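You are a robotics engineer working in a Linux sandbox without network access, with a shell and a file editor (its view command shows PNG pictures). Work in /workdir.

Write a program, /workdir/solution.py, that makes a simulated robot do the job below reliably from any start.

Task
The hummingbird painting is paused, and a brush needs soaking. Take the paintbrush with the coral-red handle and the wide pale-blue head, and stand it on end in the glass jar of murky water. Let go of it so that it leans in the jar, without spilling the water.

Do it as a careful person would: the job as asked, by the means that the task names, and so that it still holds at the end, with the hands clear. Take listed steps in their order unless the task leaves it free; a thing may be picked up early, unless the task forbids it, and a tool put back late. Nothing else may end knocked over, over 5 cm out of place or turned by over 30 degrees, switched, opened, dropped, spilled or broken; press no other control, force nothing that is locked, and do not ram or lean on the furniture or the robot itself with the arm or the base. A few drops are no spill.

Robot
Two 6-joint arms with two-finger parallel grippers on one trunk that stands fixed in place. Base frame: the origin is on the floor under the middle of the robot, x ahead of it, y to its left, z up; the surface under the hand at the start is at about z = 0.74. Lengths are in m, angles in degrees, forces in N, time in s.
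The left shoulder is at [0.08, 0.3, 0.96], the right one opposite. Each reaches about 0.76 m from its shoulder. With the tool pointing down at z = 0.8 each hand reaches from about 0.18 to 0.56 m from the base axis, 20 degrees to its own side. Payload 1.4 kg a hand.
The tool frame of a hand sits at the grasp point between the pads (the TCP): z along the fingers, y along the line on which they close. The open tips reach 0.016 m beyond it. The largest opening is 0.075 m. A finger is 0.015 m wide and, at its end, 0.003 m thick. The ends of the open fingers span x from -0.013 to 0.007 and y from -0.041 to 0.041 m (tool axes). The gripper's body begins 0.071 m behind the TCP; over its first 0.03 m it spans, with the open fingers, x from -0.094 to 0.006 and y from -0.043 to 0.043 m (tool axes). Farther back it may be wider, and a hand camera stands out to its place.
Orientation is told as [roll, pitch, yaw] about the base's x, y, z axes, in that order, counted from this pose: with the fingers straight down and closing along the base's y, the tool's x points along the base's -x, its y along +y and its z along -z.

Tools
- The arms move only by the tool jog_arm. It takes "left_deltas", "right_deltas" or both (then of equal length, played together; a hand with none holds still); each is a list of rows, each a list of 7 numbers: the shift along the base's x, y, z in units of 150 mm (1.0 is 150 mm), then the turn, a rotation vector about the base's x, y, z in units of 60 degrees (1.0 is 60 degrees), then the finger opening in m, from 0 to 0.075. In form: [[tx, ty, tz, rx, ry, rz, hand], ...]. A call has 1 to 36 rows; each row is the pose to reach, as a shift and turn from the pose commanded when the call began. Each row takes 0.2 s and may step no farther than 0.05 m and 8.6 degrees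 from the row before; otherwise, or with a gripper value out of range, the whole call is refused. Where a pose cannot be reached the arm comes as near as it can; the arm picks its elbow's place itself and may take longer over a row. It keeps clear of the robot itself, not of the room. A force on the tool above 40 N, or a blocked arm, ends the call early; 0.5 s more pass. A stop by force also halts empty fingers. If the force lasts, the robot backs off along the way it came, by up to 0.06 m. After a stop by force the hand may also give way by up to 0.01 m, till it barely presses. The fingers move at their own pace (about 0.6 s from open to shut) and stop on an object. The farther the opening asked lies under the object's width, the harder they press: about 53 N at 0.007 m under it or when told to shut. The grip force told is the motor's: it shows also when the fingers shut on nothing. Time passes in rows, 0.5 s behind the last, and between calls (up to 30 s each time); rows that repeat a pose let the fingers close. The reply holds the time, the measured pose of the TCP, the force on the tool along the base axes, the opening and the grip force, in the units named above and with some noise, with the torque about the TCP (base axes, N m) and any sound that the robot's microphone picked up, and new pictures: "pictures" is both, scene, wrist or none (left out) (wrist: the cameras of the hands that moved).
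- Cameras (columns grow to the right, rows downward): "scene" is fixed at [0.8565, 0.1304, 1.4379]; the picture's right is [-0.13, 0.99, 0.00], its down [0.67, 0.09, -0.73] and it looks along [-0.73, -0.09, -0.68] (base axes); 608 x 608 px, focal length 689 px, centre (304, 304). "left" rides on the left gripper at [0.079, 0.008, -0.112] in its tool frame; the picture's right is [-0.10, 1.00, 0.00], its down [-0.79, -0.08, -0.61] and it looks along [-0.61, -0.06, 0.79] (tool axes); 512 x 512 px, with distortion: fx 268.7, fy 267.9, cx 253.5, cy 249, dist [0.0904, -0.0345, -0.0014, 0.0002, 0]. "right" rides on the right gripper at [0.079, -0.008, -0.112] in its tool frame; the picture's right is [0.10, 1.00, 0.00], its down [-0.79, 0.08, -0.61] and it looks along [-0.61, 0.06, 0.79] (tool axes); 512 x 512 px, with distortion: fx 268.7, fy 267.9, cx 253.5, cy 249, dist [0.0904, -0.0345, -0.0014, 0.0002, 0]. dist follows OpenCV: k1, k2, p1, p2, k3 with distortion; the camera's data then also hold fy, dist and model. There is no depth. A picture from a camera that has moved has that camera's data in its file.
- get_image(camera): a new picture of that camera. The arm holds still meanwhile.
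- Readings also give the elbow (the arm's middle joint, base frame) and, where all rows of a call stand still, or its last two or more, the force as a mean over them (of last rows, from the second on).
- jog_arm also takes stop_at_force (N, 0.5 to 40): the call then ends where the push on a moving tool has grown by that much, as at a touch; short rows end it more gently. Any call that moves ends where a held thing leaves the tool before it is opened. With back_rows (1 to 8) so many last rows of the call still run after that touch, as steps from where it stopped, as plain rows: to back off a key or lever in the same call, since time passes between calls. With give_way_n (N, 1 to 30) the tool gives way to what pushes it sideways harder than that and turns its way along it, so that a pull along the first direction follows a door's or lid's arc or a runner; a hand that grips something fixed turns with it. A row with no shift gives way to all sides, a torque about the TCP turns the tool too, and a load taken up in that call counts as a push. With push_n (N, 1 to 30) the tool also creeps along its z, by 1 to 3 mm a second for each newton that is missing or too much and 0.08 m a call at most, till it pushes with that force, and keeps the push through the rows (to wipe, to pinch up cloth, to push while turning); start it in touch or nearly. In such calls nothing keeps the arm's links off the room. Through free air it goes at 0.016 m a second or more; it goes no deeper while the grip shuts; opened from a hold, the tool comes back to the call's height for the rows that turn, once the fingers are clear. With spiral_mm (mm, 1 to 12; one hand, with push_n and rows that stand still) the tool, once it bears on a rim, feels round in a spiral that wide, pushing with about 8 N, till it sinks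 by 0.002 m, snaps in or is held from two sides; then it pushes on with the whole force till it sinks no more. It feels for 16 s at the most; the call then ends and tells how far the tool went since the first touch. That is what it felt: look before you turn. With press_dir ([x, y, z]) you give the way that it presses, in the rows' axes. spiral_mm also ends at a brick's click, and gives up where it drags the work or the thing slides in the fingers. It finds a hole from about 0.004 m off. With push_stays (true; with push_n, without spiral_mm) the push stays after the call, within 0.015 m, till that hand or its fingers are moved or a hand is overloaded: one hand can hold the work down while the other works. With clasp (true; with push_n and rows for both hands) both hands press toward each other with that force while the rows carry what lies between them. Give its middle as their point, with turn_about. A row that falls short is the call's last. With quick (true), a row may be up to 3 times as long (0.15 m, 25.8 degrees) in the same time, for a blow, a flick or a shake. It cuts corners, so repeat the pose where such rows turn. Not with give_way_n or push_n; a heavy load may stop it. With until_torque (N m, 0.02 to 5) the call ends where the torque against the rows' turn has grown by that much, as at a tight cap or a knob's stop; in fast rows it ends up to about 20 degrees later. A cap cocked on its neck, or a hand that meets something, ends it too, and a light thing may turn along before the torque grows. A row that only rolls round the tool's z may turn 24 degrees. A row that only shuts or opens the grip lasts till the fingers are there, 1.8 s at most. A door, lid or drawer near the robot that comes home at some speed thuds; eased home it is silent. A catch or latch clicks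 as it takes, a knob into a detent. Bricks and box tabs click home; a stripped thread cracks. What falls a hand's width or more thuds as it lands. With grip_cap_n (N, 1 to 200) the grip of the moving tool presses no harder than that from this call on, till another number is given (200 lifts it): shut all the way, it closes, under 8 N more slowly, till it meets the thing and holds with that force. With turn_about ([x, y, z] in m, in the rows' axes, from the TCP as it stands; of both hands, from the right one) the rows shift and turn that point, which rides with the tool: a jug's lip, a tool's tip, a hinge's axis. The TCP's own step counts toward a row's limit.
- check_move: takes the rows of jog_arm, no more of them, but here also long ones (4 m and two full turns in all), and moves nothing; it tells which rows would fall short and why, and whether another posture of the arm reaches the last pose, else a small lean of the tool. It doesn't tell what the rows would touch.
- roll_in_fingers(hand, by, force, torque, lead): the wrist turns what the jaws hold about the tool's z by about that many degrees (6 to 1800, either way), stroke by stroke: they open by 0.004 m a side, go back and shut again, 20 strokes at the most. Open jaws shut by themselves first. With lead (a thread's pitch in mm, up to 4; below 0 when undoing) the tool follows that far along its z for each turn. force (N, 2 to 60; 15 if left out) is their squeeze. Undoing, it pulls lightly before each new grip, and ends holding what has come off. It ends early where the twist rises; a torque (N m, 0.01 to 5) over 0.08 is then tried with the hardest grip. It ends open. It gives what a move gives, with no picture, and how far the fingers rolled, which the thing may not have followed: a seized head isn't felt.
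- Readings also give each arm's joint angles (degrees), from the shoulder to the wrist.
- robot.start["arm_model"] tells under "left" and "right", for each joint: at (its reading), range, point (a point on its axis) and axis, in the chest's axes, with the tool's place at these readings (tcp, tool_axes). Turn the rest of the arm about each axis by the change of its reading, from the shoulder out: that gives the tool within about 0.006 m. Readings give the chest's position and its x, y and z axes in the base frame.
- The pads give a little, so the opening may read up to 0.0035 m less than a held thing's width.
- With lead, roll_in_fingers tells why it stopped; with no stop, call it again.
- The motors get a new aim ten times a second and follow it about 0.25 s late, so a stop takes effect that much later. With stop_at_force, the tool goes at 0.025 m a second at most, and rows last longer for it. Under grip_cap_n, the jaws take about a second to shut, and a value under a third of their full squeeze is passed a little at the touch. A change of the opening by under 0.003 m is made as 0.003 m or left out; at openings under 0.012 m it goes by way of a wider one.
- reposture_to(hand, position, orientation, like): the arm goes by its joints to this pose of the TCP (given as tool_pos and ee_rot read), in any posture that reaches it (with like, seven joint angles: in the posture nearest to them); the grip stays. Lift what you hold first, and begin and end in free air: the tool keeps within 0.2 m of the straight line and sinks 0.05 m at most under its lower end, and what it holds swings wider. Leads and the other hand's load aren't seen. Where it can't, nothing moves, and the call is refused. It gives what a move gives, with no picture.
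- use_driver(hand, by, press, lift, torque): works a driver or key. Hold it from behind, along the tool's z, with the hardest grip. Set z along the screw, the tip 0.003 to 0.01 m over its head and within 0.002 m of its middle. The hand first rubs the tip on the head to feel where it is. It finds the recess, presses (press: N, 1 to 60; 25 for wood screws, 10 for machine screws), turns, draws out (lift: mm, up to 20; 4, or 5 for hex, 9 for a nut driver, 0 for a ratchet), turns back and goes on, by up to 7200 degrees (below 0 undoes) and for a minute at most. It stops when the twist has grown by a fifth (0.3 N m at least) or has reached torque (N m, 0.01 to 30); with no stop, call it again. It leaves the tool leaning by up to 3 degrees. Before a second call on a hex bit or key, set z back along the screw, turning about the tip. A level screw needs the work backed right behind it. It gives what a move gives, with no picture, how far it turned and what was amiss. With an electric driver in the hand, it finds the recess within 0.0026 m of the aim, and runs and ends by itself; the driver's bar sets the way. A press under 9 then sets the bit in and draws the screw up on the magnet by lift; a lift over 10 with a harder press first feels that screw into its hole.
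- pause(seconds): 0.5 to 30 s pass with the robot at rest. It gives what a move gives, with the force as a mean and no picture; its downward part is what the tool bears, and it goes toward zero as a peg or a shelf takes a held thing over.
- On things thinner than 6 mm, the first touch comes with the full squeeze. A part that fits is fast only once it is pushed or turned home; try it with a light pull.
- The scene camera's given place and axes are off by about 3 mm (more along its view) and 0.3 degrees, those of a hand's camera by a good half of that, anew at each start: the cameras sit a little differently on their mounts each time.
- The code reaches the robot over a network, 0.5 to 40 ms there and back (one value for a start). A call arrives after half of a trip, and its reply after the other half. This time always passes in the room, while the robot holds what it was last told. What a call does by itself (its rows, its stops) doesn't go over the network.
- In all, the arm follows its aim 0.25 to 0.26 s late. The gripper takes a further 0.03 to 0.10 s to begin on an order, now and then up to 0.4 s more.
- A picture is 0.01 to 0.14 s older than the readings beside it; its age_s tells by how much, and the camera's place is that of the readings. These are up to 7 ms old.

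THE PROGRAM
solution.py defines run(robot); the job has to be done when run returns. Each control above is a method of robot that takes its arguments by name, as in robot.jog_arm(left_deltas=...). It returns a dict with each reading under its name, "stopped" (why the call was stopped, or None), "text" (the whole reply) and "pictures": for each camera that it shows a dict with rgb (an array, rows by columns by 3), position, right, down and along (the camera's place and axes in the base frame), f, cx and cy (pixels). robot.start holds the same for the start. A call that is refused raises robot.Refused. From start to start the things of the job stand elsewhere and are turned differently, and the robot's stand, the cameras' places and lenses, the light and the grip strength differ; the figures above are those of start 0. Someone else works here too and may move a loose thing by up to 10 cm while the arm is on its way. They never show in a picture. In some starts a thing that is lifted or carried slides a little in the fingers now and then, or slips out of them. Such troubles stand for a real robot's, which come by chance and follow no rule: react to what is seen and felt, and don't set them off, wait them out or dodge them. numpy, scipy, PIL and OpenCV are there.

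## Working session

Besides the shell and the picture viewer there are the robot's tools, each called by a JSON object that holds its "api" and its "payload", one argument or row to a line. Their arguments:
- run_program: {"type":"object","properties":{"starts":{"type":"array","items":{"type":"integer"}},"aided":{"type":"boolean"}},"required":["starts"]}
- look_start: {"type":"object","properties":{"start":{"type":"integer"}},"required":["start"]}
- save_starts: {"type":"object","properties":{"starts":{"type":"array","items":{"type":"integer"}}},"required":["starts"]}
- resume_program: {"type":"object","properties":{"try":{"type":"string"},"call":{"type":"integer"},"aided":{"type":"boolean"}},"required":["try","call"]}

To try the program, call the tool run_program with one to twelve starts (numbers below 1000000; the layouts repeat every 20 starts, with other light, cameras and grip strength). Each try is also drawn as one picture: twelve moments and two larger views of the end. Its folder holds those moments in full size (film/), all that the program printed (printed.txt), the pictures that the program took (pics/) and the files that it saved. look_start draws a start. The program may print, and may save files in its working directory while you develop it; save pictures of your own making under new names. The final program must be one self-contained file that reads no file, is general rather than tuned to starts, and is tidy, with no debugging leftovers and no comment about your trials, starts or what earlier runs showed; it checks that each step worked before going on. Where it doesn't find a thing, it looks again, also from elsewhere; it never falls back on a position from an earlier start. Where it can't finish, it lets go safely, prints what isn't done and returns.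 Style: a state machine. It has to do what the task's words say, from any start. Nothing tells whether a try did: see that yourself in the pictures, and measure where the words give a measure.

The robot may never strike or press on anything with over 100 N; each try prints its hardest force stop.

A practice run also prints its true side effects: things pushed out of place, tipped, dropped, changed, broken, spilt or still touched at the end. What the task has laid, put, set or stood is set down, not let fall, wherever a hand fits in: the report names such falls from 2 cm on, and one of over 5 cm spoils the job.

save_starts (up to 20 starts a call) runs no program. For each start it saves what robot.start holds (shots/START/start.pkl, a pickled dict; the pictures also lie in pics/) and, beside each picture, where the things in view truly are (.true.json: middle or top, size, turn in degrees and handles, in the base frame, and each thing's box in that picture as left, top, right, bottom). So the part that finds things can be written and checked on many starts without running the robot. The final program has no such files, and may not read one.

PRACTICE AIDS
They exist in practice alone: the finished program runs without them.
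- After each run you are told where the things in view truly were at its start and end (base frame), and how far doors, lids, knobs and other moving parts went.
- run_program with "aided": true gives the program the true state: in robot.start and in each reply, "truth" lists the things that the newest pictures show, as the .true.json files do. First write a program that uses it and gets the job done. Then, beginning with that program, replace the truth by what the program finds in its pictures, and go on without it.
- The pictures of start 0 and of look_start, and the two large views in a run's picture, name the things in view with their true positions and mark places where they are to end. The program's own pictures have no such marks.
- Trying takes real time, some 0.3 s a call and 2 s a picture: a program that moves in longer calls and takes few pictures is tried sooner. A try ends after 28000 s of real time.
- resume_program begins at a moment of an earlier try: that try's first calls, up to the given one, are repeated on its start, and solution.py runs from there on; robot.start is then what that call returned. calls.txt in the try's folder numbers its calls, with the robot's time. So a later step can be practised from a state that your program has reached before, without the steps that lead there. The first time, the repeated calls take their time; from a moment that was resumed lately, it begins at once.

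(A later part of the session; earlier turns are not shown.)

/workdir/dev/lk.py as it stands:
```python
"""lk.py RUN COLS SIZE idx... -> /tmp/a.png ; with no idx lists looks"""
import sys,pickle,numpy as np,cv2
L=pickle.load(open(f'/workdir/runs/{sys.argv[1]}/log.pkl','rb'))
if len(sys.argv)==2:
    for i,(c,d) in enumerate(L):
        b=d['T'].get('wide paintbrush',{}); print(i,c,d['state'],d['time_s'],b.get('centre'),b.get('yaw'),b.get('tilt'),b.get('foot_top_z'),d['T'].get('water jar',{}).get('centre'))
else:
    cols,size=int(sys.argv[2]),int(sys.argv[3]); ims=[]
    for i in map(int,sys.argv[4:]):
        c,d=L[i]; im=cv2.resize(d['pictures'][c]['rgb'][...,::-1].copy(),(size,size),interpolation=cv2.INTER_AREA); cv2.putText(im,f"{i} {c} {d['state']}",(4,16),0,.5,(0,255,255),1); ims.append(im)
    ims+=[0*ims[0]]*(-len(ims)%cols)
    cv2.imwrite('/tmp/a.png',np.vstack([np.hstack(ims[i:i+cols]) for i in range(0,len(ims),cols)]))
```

```bash
cd /workdir && cat > dev/d.sh <<'E'
#!/bin/sh
# d.sh RUN : compact debug log
grep -v 'jog . 1 .0.0, 0.0, -2.0' /workdir/runs/$1/dbg.txt | awk '/^    look/{l=l" "$3;next}{if(l!=""){printf "%s ",l;l=""};print}' | sed 's/, /,/g; s/  */ /g' | cut -c1-${2:-230}
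E
chmod +x dev/d.sh; dev/d.sh 006_start1 | grep -v '^ jog\|lying [lr]' | head -90; dev/d.sh 006_start1 400 | grep -B2 'fell short'
```

```text
== survey None None 
 plan room -23 ('right',0.085,10,-1) [0.36,-0.03,0.74] jar [520.7,113.4,834.0] true [0.516 0.122 0.834]
 #3 #4 #5 plan room 12 ('right',0.116,10,-1) [0.48,-0.06,0.74] jar [520.7,113.4,834.0] true [0.516 0.122 0.834]
== approach ('right',0.116,10,-1) [0.48,-0.06,0.74] 
== straddle ('right',0.116,10,-1) [0.48,-0.06,0.74] 
== survey ('right',0.116,10,-1) [0.48,-0.06,0.74] the brush did not stay where it was seen
 plan room 12 ('right',0.085,0,-1) [0.42,-0.09,0.74] jar [519.5,112.7,834.0] true [0.516 0.122 0.834]
== approach ('right',0.085,0,-1) [0.42,-0.09,0.74] the brush did not stay where it was seen
== straddle ('right',0.085,0,-1) [0.42,-0.09,0.74] the brush did not stay where it was seen
== pick_up ('right',0.085,0,-1) [0.42,-0.09,0.74] the brush did not stay where it was seen
 #18 fit B ['r:1.42/9'] J [] tip-jar [-71.1,-108.3,-56.2] lean 88 place 81 tilt -0 ERR tip [-6.1,12.9,5.9] mid [-10.7,14.6,0.2] ax 4 jar [3.5,-9.3]
== lay_down ('right',0.085,0,-1) [0.42,-0.09,0.74] the brush did not stay where it was seen
 #19 fit B ['r:1.32/9'] J [] tip-jar [-121.1,-112.6,-36.7] lean 90 place 81 tilt -0 ERR tip [-6.1,15.1,7.1] mid [-10.2,13.8,1.4] ax 4 jar [3.5,-9.3]
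== survey ('right',0.085,0,-1) [0.42,-0.09,0.74] the brush did not stay where it was seen
 #20 #21 #22 lying s:1.21/12ht [434.8,-107.6,743.5] in tool None ERR [-1.4,4.8,-0.5]
 plan room 20 ('right',0.116,0,1) None jar [521.1,110.8,834.0] true [0.516 0.122 0.834]
== approach ('right',0.116,0,1) None the brush did not stay where it was seen
== straddle ('right',0.116,0,1) None the brush did not stay where it was seen
== pick_up ('right',0.116,0,1) None the brush did not stay where it was seen
 #28 fit B ['r:1.13/6f'] J [] tip-jar [-120.5,-113.3,-52.9] lean 90 place 116 tilt 0 ERR tip [0.1,13.7,6.3] mid [-4.2,12.4,3.3] ax 3 jar [5.1,-11.2]
== carry ('right',0.116,0,1) None the brush did not stay where it was seen
== insert ('right',0.116,0,1) None the brush did not stay where it was seen
 #29 #30 #31 fit B ['s:0.89/6hf','l:1.21/16hft','r:1.26/6f'] J ['s:0.81/46','l:0.96/48'] tip-jar [17.7,-21.1,44.2] lean 24 place 115 tilt -2 ERR tip [-3.2,-1.9,0.0] mid [-2.8,-5.1,0.9] ax 2 jar [0.6,8.2]
 #32 #33 #34 fit B ['s:0.82/6hf','l:1.22/13hf','r:1.17/7f'] J ['s:0.68/39','l:0.91/48'] tip-jar [0.6,1.2,34.5] lean 24 place 116 tilt -2 ERR tip [-2.8,0.7,0.4] mid [-1.1,-3.3,1.1] ax 3 jar [-0.9,6.2]
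 #35 #36 #37 fit B ['l:1.14/14hf','r:1.13/6f'] J ['s:0.67/36','l:0.88/48'] tip-jar [-6.7,10.0,20.8] lean 22 place 116 tilt -3 ERR tip [-11.9,7.3,7.9] mid [-9.4,3.3,8.4] ax 3 jar [0.2,8.4]
 #38 #39 #40 fit B ['l:1.23/16hft','r:1.26/7f'] J ['s:0.69/40','l:0.86/47'] tip-jar [10.7,0.6,13.5] lean 21 place 116 tilt -2 ERR tip [-0.5,-0.2,0.2] mid [-0.3,-3.5,1.1] ax 2 jar [-0.0,8.3]
 #41 #42 #43 fit B ['l:1.08/16hft','r:1.18/7f'] J ['s:0.64/40','l:0.85/46'] tip-jar [-0.1,1.8,-4.7] lean 21 place 116 tilt -2 ERR tip [-7.4,5.0,5.0] mid [-5.8,1.6,5.6] ax 2 jar [-0.2,6.9]
 #44 #45 #46 fit B ['l:1.12/16hft','r:1.02/7f'] J ['s:0.70/42','l:0.85/46'] tip-jar [-1.5,0.8,-19.2] lean 22 place 116 tilt -2 ERR tip [-7.3,4.7,4.0] mid [-6.6,1.3,4.7] ax 2 jar [-0.1,7.1]
 #47 #48 #49 fit B ['l:1.16/15ft','r:0.94/7f'] J ['l:0.81/46'] tip-jar [-8.5,-0.5,-45.2] lean 22 place 116 tilt -3 ERR tip [-10.4,7.4,6.9] mid [-10.8,6.1,7.5] ax 1 jar [4.8,-4.8]
 #50 #51 #52 fit B ['l:0.81/14t','r:0.84/6'] J ['l:0.68/34'] tip-jar [-24.2,-5.9,-80.7] lean 23 place 120 tilt -3 ERR tip [-21.8,12.8,10.4] mid [-18.3,9.6,10.1] ax 3 jar [8.1,-6.8]
 #53 #54 #55 fit B ['l:0.83/14t','r:0.84/6'] J ['l:0.68/44'] tip-jar [-57.5,29.6,-40.5] lean 25 place 87 tilt -6 ERR tip [-59.3,49.4,49.3] mid [-53.1,49.4,47.3] ax 4 jar [52.9,-43.6]
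== carry ('right',0.116,0,1) None the brush did not stay where it was seen
== insert ('right',0.116,0,1) None the brush did not stay where it was seen
 #56 #57 #58 fit B ['l:1.35/16hft','r:1.16/7f'] J ['l:0.95/48'] tip-jar [54.6,-44.0,23.8] lean 19 place 117 tilt -5 ERR tip [-9.1,4.3,5.2] mid [-6.7,2.2,5.1] ax 2 jar [2.3,-3.1]
== carry ('right',0.116,0,1) None the brush did not stay where it was seen
== insert ('right',0.116,0,1) None the brush did not stay where it was seen
 #59 #60 #61 fit B ['l:1.29/16hft','r:1.18/7f'] J ['s:0.66/39','l:0.83/48'] tip-jar [15.2,-8.6,16.0] lean 21 place 116 tilt -3 ERR tip [-5.6,1.9,2.7] mid [-5.5,-1.3,3.6] ax 2 jar [1.4,7.6]
 #62 #63 #64 fit B ['s:0.78/6hf','l:1.29/16hft','r:1.17/7f'] J ['s:0.75/40','l:0.89/48'] tip-jar [7.7,-0.8,41.6] lean 22 place 116 tilt -3 ERR tip [-3.1,-1.0,0.7] mid [-2.0,-5.4,1.7] ax 3 jar [0.5,7.9]
 #65 #66 #67 fit B ['s:0.78/6hf','l:1.24/16hft','r:1.25/7f'] J ['s:0.70/40','l:0.88/48'] tip-jar [4.6,3.9,31.6] lean 21 place 116 tilt -3 ERR tip [-1.7,-0.8,-0.2] mid [-0.8,-5.3,0.8] ax 3 jar [-0.3,8.5]
 #68 #69 #70 fit B ['l:1.25/16hft','r:1.19/7f'] J ['s:0.64/34','l:0.87/48'] tip-jar [0.1,8.4,27.5] lean 22 place 116 tilt -3 ERR tip [-6.2,3.7,3.6] mid [-4.5,-0.8,4.4] ax 3 jar [-0.0,6.6]
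 #71 #72 #73 fit B ['l:1.23/17hft','r:1.13/6f'] J ['s:0.67/35','l:0.88/48'] tip-jar [-0.3,6.4,13.0] lean 22 place 116 tilt -3 ERR tip [-5.5,2.7,3.1] mid [-3.7,-1.1,3.7] ax 2 jar [0.2,7.8]
 #74 #75 #76 fit B ['l:1.05/16hft','r:1.19/6f'] J ['s:0.70/41','l:0.80/46'] tip-jar [-1.2,0.2,-19.1] lean 22 place 116 tilt -3 ERR tip [-7.5,5.5,4.1] mid [-5.3,1.7,4.6] ax 3 jar [0.1,7.1]
 #77 #78 #79 fit B ['l:1.15/16ft','r:0.94/7f'] J ['s:0.61/40'] tip-jar [-112.4,-65.8,-44.3] lean 21 place 116 tilt -3 ERR tip [-114.2,-56.9,7.9] mid [-116.0,-59.4,9.1] ax 2 jar [111.3,60.7]
!! TROUBLE the jar was moved out of reach
== recover ('right',0.116,0,1) None the jar was moved out of reach
== lay_down ('right',0.116,0,1) [0.42,-0.06,0.74] the jar was moved out of reach
 #80 fit B ['r:1.26/7f'] J [] tip-jar [-254.5,-319.5,-23.1] lean 88 place 118 tilt -3 ERR tip [-120.5,-51.1,-1.1] mid [-116.5,-53.3,2.0] ax 3 jar [111.3,60.7]
== survey ('right',0.116,0,1) [0.42,-0.06,0.74] the jar was moved out of reach
 plan room 20 ('right',0.116,0,1) None jar [524.5,111.7,834.0] true [0.519 0.121 0.834]
== approach ('right',0.116,0,1) None the jar was moved out of reach
== straddle ('right',0.116,0,1) None the jar was moved out of reach
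== pick_up ('right',0.116,0,1) None the jar was moved out of reach
 #89 fit B ['r:1.41/7f'] J [] tip-jar [-158.0,-255.1,-52.7] lean 91 place 118 tilt 1 ERR tip [-16.0,18.3,5.9] mid [-12.7,16.5,1.5] ax 3 jar [5.5,-9.3]
== carry ('right',0.116,0,1) None the jar was moved out of reach
== insert ('right',0.116,0,1) None the jar was moved out of reach
 #90 #91 #92 fit B ['l:1.06/16hft','r:1.25/6f'] J ['s:0.85/47','l:0.92/48'] tip-jar [38.6,9.4,26.8] lean 4 place 119 tilt 17 ERR tip [-6.9,3.0,3.9] mid [-4.5,0.1,4.0] ax 2 jar [1.1,7.4]
 #93 #94 #95 fit B ['s:0.78/9hf','l:1.14/16hft','r:1.33/8f'] J ['s:0.75/42','l:0.89/48'] tip-jar [8.8,-7.1,28.2] lean 17 place 120 tilt 18 ERR tip [-3.3,0.1,1.2] mid [-1.4,-3.3,1.5] ax 2 jar [0.4,6.0]
!! TROUBLE the right hand fell short of its goal
== recover ('right',0.116,0,1) None the right hand fell short of its goal
== lay_down ('right',0.116,0,1) [0.42,-0.06,0.74] the right hand fell short of its goal
 #96 fit B ['r:1.39/8f'] J [] tip-jar [-121.7,-241.9,-70.5] lean 81 place 120 tilt 18 ERR tip [-17.7,15.2,0.1] mid [-13.3,14.7,-3.6] ax 3 jar [5.5,-9.3]
!! TROUBLE the right hand fell short of its goal
== recover ('right',0.116,0,1) [0.42,-0.06,0.74] the right hand fell short of its goal
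== survey ('right',0.116,0,1) [0.42,-0.06,0.74] the right hand fell short of its goal
 plan room 4 ('left',0.116,0,1) None jar [524.3,112.0,834.0] true [0.519 0.121 0.834]
 #100 #101 #102 plan room 4 ('left',0.116,0,1) None jar [524.3,112.0,834.0] true [0.519 0.121 0.834]
 #103 #104 #105 plan room 4 ('left',0.116,0,1) None jar [524.3,112.0,834.0] true [0.519 0.121 0.834]
== approach ('left',0.116,0,1) None the right hand fell short of its goal
== straddle ('left',0.116,0,1) None the right hand fell short of its goal
== pick_up ('left',0.116,0,1) None the right hand fell short of its goal
 #111 fit B ['l:1.25/7f'] J [] tip-jar [-126.2,-254.3,-54.9] lean 89 place 117 tilt 0 ERR tip [-11.9,3.3,36.7] mid [-7.1,6.9,7.1] ax 17 jar [5.3,-9.0]
== carry ('left',0.116,0,1) None the right hand fell short of its goal
== insert ('left',0.116,0,1) None the right hand fell short of its goal
 #112 #113 #114 fit B ['l:1.18/7f'] J ['r:0.89/48'] tip-jar [9.1,-29.2,61.6] lean 21 place 117 tilt 0 ERR tip [-26.2,0.4,11.6] mid [-3.1,-12.7,5.4] ax 16 jar [4.0,15.1]
 #115 #116 #117 fit B ['l:1.23/7f'] J ['r:0.90/48'] tip-jar [2.7,0.3,35.0] lean 23 place 117 tilt 0 ERR tip [-26.4,1.0,12.6] mid [-3.7,-12.2,5.7] ax 16 jar [4.1,14.8]
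 #118 #119 #120 fit B ['l:1.24/7f','r:0.85/9hf'] J ['r:0.89/48'] tip-jar [25.6,-12.8,17.3] lean 8 place 116 tilt 12 ERR tip [-7.8,-11.3,5.3] mid [-4.3,-13.0,4.8] ax 2 jar [7.0,13.2]
 #121 #122 #123 fit B ['l:1.23/7f','r:0.85/9hf'] J ['r:0.88/47'] tip-jar [2.0,4.5,10.8] lean 22 place 117 tilt 13 ERR tip [-6.6,-8.3,5.7] mid [-4.7,-11.4,4.6] ax 2 jar [7.4,10.9]
 #124 #125 #126 fit B ['l:1.23/8f','r:1.03/11hf'] J ['r:0.88/47'] tip-jar [1.5,0.5,-13.9] lean 22 place 117 tilt 14 ERR tip [-5.8,-8.2,5.4] mid [-5.0,-10.8,4.8] ax 2 jar [7.6,10.6]
 #127 #128 #129 fit B ['l:1.00/7f','r:1.10/10f'] J ['l:0.64/40','r:0.85/47'] tip-jar [-0.3,10.7,-54.8] lean 22 place 117 tilt 14 ERR tip [-0.6,-0.0,-0.5] mid [0.3,-1.0,-0.9] ax 1 jar [4.2,5.3]
 #130 #131 #132 fit B ['l:0.90/7f','r:0.91/12ft'] J ['l:0.69/38'] tip-jar [-92.3,-1.4,-57.9] lean 22 place 117 tilt 14 ERR tip [-83.5,-4.7,-0.2] mid [-84.1,-7.8,-0.4] ax 2 jar [86.2,7.0]
== carry ('left',0.116,0,1) None the right hand fell short of its goal
== insert ('left',0.116,0,1) None the right hand fell short of its goal
 #133 #134 #135 fit B ['l:1.18/7f','r:0.77/6hf'] J ['s:0.87/48','r:0.95/47'] tip-jar [87.1,-7.6,52.9] lean 20 place 117 tilt 14 ERR tip [-2.9,-7.9,1.4] mid [-0.4,-7.0,0.6] ax 2 jar [1.0,7.4]
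== carry ('left',0.116,0,1) None the right hand fell short of its goal
== insert ('left',0.116,0,1) None the right hand fell short of its goal
 #136 #137 #138 fit B ['l:1.23/7f','r:0.54/7h'] J ['r:0.90/48'] tip-jar [-28.0,-15.7,24.3] lean 23 place 117 tilt 15 ERR tip [-30.1,-24.4,-7.0] mid [-27.3,-23.3,-8.0] ax 2 jar [22.1,16.5]
 #139 #140 #141 fit B ['l:1.26/7f'] J ['r:0.90/48'] tip-jar [34.7,5.9,64.6] lean 20 place 117 tilt 15 ERR tip [2.0,-12.0,3.5] mid [1.7,-13.1,3.5] ax 1 jar [3.3,13.4]
 #142 #143 #144 fit B ['l:1.23/7f'] J ['r:0.91/48'] tip-jar [4.1,1.4,37.9] lean 23 place 117 tilt 15 ERR tip [0.3,-14.4,4.1] mid [-0.2,-15.6,4.1] ax 1 jar [3.8,13.4]
 #145 #146 #147 fit B ['l:1.21/7f','r:0.82/9hf'] J ['r:0.90/48'] tip-jar [-3.3,5.3,18.1] lean 23 place 117 tilt 14 ERR tip [-5.2,-7.8,4.9] mid [-4.6,-9.5,4.4] ax 1 jar [7.6,9.5]
 #148 #149 #150 fit B ['l:1.22/7f','r:0.80/9hf'] J ['r:0.88/47'] tip-jar [-0.6,-3.3,20.7] lean 22 place 117 tilt 14 ERR tip [-6.9,-10.0,6.1] mid [-5.9,-10.9,5.6] ax 1 jar [8.1,10.0]
 #93 #94 #95 fit B ['s:0.78/9hf','l:1.14/16hft','r:1.33/8f'] J ['s:0.75/42','l:0.89/48'] tip-jar [8.8,-7.1,28.2] lean 17 place 120 tilt 18 ERR tip [-3.3,0.1,1.2] mid [-1.4,-3.3,1.5] ax 2 jar [0.4,6.0]
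 jog r 3 [4.2,17.8,13.4] t 212.0 [547.2,148.1,1002.1] [0.4,-55.4,41.0] F [-1.5,-1.4,0.1] w 0.0046 
!! TROUBLE the right hand fell short of its goal
== recover ('right',0.116,0,1) None the right hand fell short of its goal
== lay_down ('right',0.116,0,1) [0.42,-0.06,0.74] the right hand fell short of its goal
--
 jog r 1 [0.0,0.0,0.0] t 224.0 [433.8,-21.6,800.8] [-4.8,9.6,71.7] F [0.8,0.1,-1.3] w 0.0317 
 jog r 4 [0.0,0.0,50.0] t 224.9 [432.5,-24.0,809.2] [-4.6,9.8,72.1] F [6.3,7.2,-2.3] w 0.0317 
!! TROUBLE the right hand fell short of its goal
== recover ('right',0.116,0,1) [0.42,-0.06,0.74] the right hand fell short of its goal
 jog r 1 [0.0,0.0,0.0] t 225.6 [432.5,-24.2,809.1] [-4.6,9.8,72.1] F [6.2,6.2,-2.1] w 0.0317 
== survey ('right',0.116,0,1) [0.42,-0.06,0.74] the right hand fell short of its goal
--
 jog r 5 [1.0,-35.3,-6.2] t 258.9 [403.5,-358.7,1003.4] [-1.2,-28.1,50.2] F [3.1,-0.1,3.8] w 0.0317 
 #103 #104 #105 plan room 4 ('left',0.116,0,1) None jar [524.3,112.0,834.0] true [0.519 0.121 0.834]
== approach ('left',0.116,0,1) None the right hand fell short of its goal
--
 #108 lying l:1.50/17ft [437.1,-35.8,744.5] in tool [-4.2,-0.9,52.5] ERR [-0.3,-1.4,0.5]
 jog l 2 [2.1,3.6,-34.5] t 277.6 [438.4,-41.0,776.0] [0.0,0.1,72.5] F [-1.0,-0.1,1.7] w 0.0317 
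== straddle ('left',0.116,0,1) None the right hand fell short of its goal
--
 jog l 1 [0.0,0.0,3.0] t 284.8 [437.8,-39.7,759.5] [0.3,0.0,72.5] F [-2.7,1.4,2.4] w 0.0317 
 #110 lying l:1.43/17ft [437.2,-34.9,745.1] in tool [-0.3,2.0,2.4] ERR [-0.3,-0.5,1.1]
== pick_up ('left',0.116,0,1) None the right hand fell short of its goal
--
 jog l 4 [0.0,0.0,50.0] t 287.1 [433.2,-34.8,792.6] [1.9,-0.7,72.6] F [-1.3,1.3,-1.8] w 0.0046 
 #111 fit B ['l:1.25/7f'] J [] tip-jar [-126.2,-254.3,-54.9] lean 89 place 117 tilt 0 ERR tip [-11.9,3.3,36.7] mid [-7.1,6.9,7.1] ax 17 jar [5.3,-9.0]
== carry ('left',0.116,0,1) None the right hand fell short of its goal
--
 jog l 21 [47.5,90.1,90.8] t 296.9 [559.8,95.6,1005.8] [-2.6,-68.8,-20.4] F [-0.5,-0.6,2.9] w 0.0046 
 jog r 17 [89.3,229.5,8.5] t 300.9 [425.2,-45.3,1045.0] [-0.8,-42.8,57.8] F [-3.5,-2.0,-2.6] w 0.0317 
== insert ('left',0.116,0,1) None the right hand fell short of its goal
--
 #130 #131 #132 fit B ['l:0.90/7f','r:0.91/12ft'] J ['l:0.69/38'] tip-jar [-92.3,-1.4,-57.9] lean 22 place 117 tilt 14 ERR tip [-83.5,-4.7,-0.2] mid [-84.1,-7.8,-0.4] ax 2 jar [86.2,7.0]
 jog l 7 [0.0,0.0,100.0] t 311.6 [542.2,112.2,985.6] [-0.4,-52.3,-23.2] F [-1.2,1.2,-3.9] w 0.0046 
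== carry ('left',0.116,0,1) None the right hand fell short of its goal
--
 jog l 12 [97.4,5.0,4.6] t 318.4 [639.4,116.0,1002.8] [1.0,-55.3,-19.0] F [-6.9,2.1,-2.1] w 0.0046 
 jog r 21 [151.7,249.3,5.0] t 323.2 [492.3,-19.8,1047.0] [-0.3,-42.5,52.1] F [-5.8,-3.4,-2.6] w 0.0317 
== insert ('left',0.116,0,1) None the right hand fell short of its goal
 #133 #134 #135 fit B ['l:1.18/7f','r:0.77/6hf'] J ['s:0.87/48','r:0.95/47'] tip-jar [87.1,-7.6,52.9] lean 20 place 117 tilt 14 ERR tip [-2.9,-7.9,1.4] mid [-0.4,-7.0,0.6] ax 2 jar [1.0,7.4]
== carry ('left',0.116,0,1) None the right hand fell short of its goal
--
 jog l 11 [-86.1,-0.3,-12.2] t 330.9 [555.5,118.2,981.7] [0.9,-52.5,-21.0] F [5.1,-0.9,0.6] w 0.0046 
 jog r 17 [83.8,238.5,6.0] t 334.8 [425.5,-31.8,1042.7] [0.0,-42.2,59.1] F [-3.5,-2.8,-2.6] w 0.0317 
== insert ('left',0.116,0,1) None the right hand fell short of its goal
--
 jog l 2 [7.9,9.1,-14.0] t 348.8 [539.9,122.1,858.6] [0.1,-53.4,-20.3] F [-7.6,1.4,1.3] w 0.0046 
 #166 #167 #168 fit B ['l:0.82/5','r:0.75/11t'] J ['r:0.72/41'] tip-jar [-19.8,2.6,-86.4] lean 22 place 116 tilt 15 ERR tip [-8.1,-7.1,4.9] mid [-6.8,-8.7,4.3] ax 1 jar [8.9,10.1]
== release ('left',0.116,0,1) None the right hand fell short of its goal
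--
 jog l 7 [-52.9,19.3,71.6] t 352.3 [491.6,141.0,924.7] [0.2,-53.2,-20.4] F [3.2,-2.2,-1.7] w 0.0317 
 jog r 17 [-86.2,-238.8,-3.4] t 356.2 [342.3,-264.2,1042.1] [0.2,-28.6,30.4] F [3.1,0.8,2.3] w 0.0317 
== survey ('left',0.116,0,1) None the right hand fell short of its goal
--
 fit B ['l:0.89/12t','r:0.90/12t'] J ['l:0.90/47','r:0.75/44'] tip-jar [-28.8,17.4,-91.7] lean 34 ERR tip [0.2,2.4,-1.1] mid [1.5,0.2,-2.4] ax 2 jar [12.9,3.7]
 stands True
== finish ('left',0.116,0,1) None the right hand fell short of its goal
```

```bash
cd /workdir && python3 dev/lk.py 006_start1 4 400 0 1 2 29 30 31 53 54 55 112 113 114 130 131 132 89; python3 dev/lk.py 006_start1 | sed -n '7,20p;88,99p;110,114p'; sed -n '/#96/,/== survey/p' runs/006_start1/dbg.txt | cut -c1-150
```

```text
6 right approach 32.9 [0.507, -0.043, 0.744] 68.0 0 [0.739, 0.748] [0.516, 0.122, 0.787]
7 right approach 33.7 [0.507, -0.043, 0.744] 68.0 0 [0.739, 0.748] [0.516, 0.122, 0.787]
8 right approach 34.7 [0.507, -0.043, 0.744] 68.0 0 [0.739, 0.748] [0.516, 0.122, 0.787]
9 right straddle 35.6 [0.455, -0.065, 0.744] 67.0 0 [0.739, 0.748] [0.516, 0.122, 0.787]
10 scene survey 41.9 [0.42, -0.08, 0.744] 67.0 0 [0.739, 0.748] [0.516, 0.122, 0.787]
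11 left survey 41.9 [0.42, -0.08, 0.744] 67.0 0 [0.739, 0.748] [0.516, 0.122, 0.787]
12 right survey 41.9 [0.42, -0.08, 0.744] 67.0 0 [0.739, 0.748] [0.516, 0.122, 0.787]
13 right approach 50.1 [0.42, -0.08, 0.744] 67.0 0 [0.739, 0.748] [0.516, 0.122, 0.787]
14 right approach 50.9 [0.42, -0.08, 0.744] 67.0 0 [0.739, 0.748] [0.516, 0.122, 0.787]
15 right approach 51.8 [0.42, -0.08, 0.744] 67.0 0 [0.739, 0.748] [0.516, 0.122, 0.787]
16 right straddle 52.8 [0.42, -0.08, 0.744] 67.0 0 [0.739, 0.748] [0.516, 0.122, 0.787]
17 right straddle 60.2 [0.42, -0.08, 0.744] 67.0 0 [0.739, 0.748] [0.516, 0.122, 0.787]
18 right pick_up 62.5 [0.415, -0.084, 0.78] 67.0 5 [0.769, 0.79] [0.516, 0.122, 0.787]
19 right lay_down 65.5 [0.428, -0.094, 0.795] 107.0 3 [0.788, 0.802] [0.516, 0.122, 0.787]
87 right straddle 192.4 [0.424, -0.068, 0.744] -117.0 0 [0.739, 0.748] [0.519, 0.121, 0.787]
88 right straddle 200.4 [0.424, -0.068, 0.744] -117.0 0 [0.739, 0.748] [0.519, 0.121, 0.787]
89 right pick_up 202.7 [0.419, -0.07, 0.777] -117.0 1 [0.772, 0.782] [0.519, 0.121, 0.787]
90 scene insert 209.6 [0.567, 0.135, 0.949] -108.0 85 [0.857, 1.041] [0.519, 0.121, 0.787]
91 left insert 209.6 [0.567, 0.135, 0.949] -108.0 85 [0.857, 1.041] [0.519, 0.121, 0.787]
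92 right insert 209.6 [0.567, 0.135, 0.949] -108.0 85 [0.857, 1.041] [0.519, 0.121, 0.787]
93 scene insert 211.0 [0.55, 0.136, 0.949] -129.0 72 [0.861, 1.037] [0.519, 0.121, 0.787]
94 left insert 211.0 [0.55, 0.136, 0.949] -129.0 72 [0.86, 1.037] [0.519, 0.121, 0.787]
95 right insert 211.0 [0.549, 0.136, 0.949] -129.0 72 [0.86, 1.037] [0.519, 0.121, 0.787]
96 right lay_down 218.3 [0.437, -0.048, 0.781] -104.0 11 [0.761, 0.801] [0.519, 0.121, 0.787]
97 scene survey 233.9 [0.431, -0.057, 0.744] -106.0 0 [0.739, 0.748] [0.519, 0.121, 0.787]
98 left survey 233.9 [0.431, -0.057, 0.744] -106.0 0 [0.739, 0.748] [0.519, 0.121, 0.787]
109 left straddle 277.6 [0.431, -0.057, 0.744] -106.0 0 [0.739, 0.748] [0.519, 0.121, 0.787]
110 left straddle 284.8 [0.431, -0.057, 0.744] -106.0 0 [0.739, 0.748] [0.519, 0.121, 0.787]
111 left pick_up 287.1 [0.429, -0.052, 0.771] -106.0 18 [0.739, 0.803] [0.519, 0.121, 0.787]
112 scene insert 300.9 [0.564, 0.091, 0.976] 178.0 84 [0.885, 1.068] [0.519, 0.121, 0.787]
113 left insert 300.9 [0.564, 0.091, 0.976] 178.0 84 [0.885, 1.068] [0.519, 0.121, 0.787]
    look right #96
  fit B ['r:1.39/8f'] J [] tip-jar [-121.7, -241.9, -70.5] lean 81 place 120 tilt 18 ERR tip [-17.7, 15.2, 0.1] mid [-13.3, 14.7, -3.6] ax 3 jar [5.5,
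    jog r 2 [-7.9, -15.3, -18.2] t 219.1 [437.3, -18.2, 799.4] [-5.3, 8.7, 71.6] F [0.6, 0.9, -1.9] w 0.0046  
    jog r 1 [0.0, 0.0, -2.0] t 220.0 [432.0, -23.7, 796.2] [-4.4, 10.3, 71.8] F [-7.8, -6.4, -1.2] w 0.0046  
    jog r 1 [0.0, 0.0, -2.0] t 220.9 [425.9, -28.0, 794.4] [-3.5, 11.8, 72.0] F [-2.5, -3.2, -2.1] w 0.0046  
    jog r 1 [0.0, 0.0, -2.0] t 221.6 [426.3, -28.5, 794.3] [-3.5, 11.8, 71.9] F [-1.9, -1.0, -1.6] w 0.0046  
    jog r 1 [0.0, 0.0, -2.0] t 222.4 [426.4, -28.4, 794.4] [-3.5, 11.8, 71.9] F [1.8, 2.8, -1.8] w 0.0046  
    jog r 1 [0.0, 0.0, 3.0] t 223.1 [427.6, -26.8, 796.2] [-3.8, 11.3, 71.9] F [0.8, -0.1, -2.7] w 0.0046  
    jog r 1 [0.0, 0.0, 0.0] t 224.0 [433.8, -21.6, 800.8] [-4.8, 9.6, 71.7] F [0.8, 0.1, -1.3] w 0.0317  
    jog r 4 [0.0, 0.0, 50.0] t 224.9 [432.5, -24.0, 809.2] [-4.6, 9.8, 72.1] F [6.3, 7.2, -2.3] w 0.0317  
!! TROUBLE the right hand fell short of its goal
== recover ('right', 0.116, 0, 1) [0.42, -0.06, 0.74] the right hand fell short of its goal
    jog r 1 [0.0, 0.0, 0.0] t 225.6 [432.5, -24.2, 809.1] [-4.6, 9.8, 72.1] F [6.2, 6.2, -2.1] w 0.0317  
== survey ('right', 0.116, 0, 1) [0.42, -0.06, 0.74] the right hand fell short of its goal
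```

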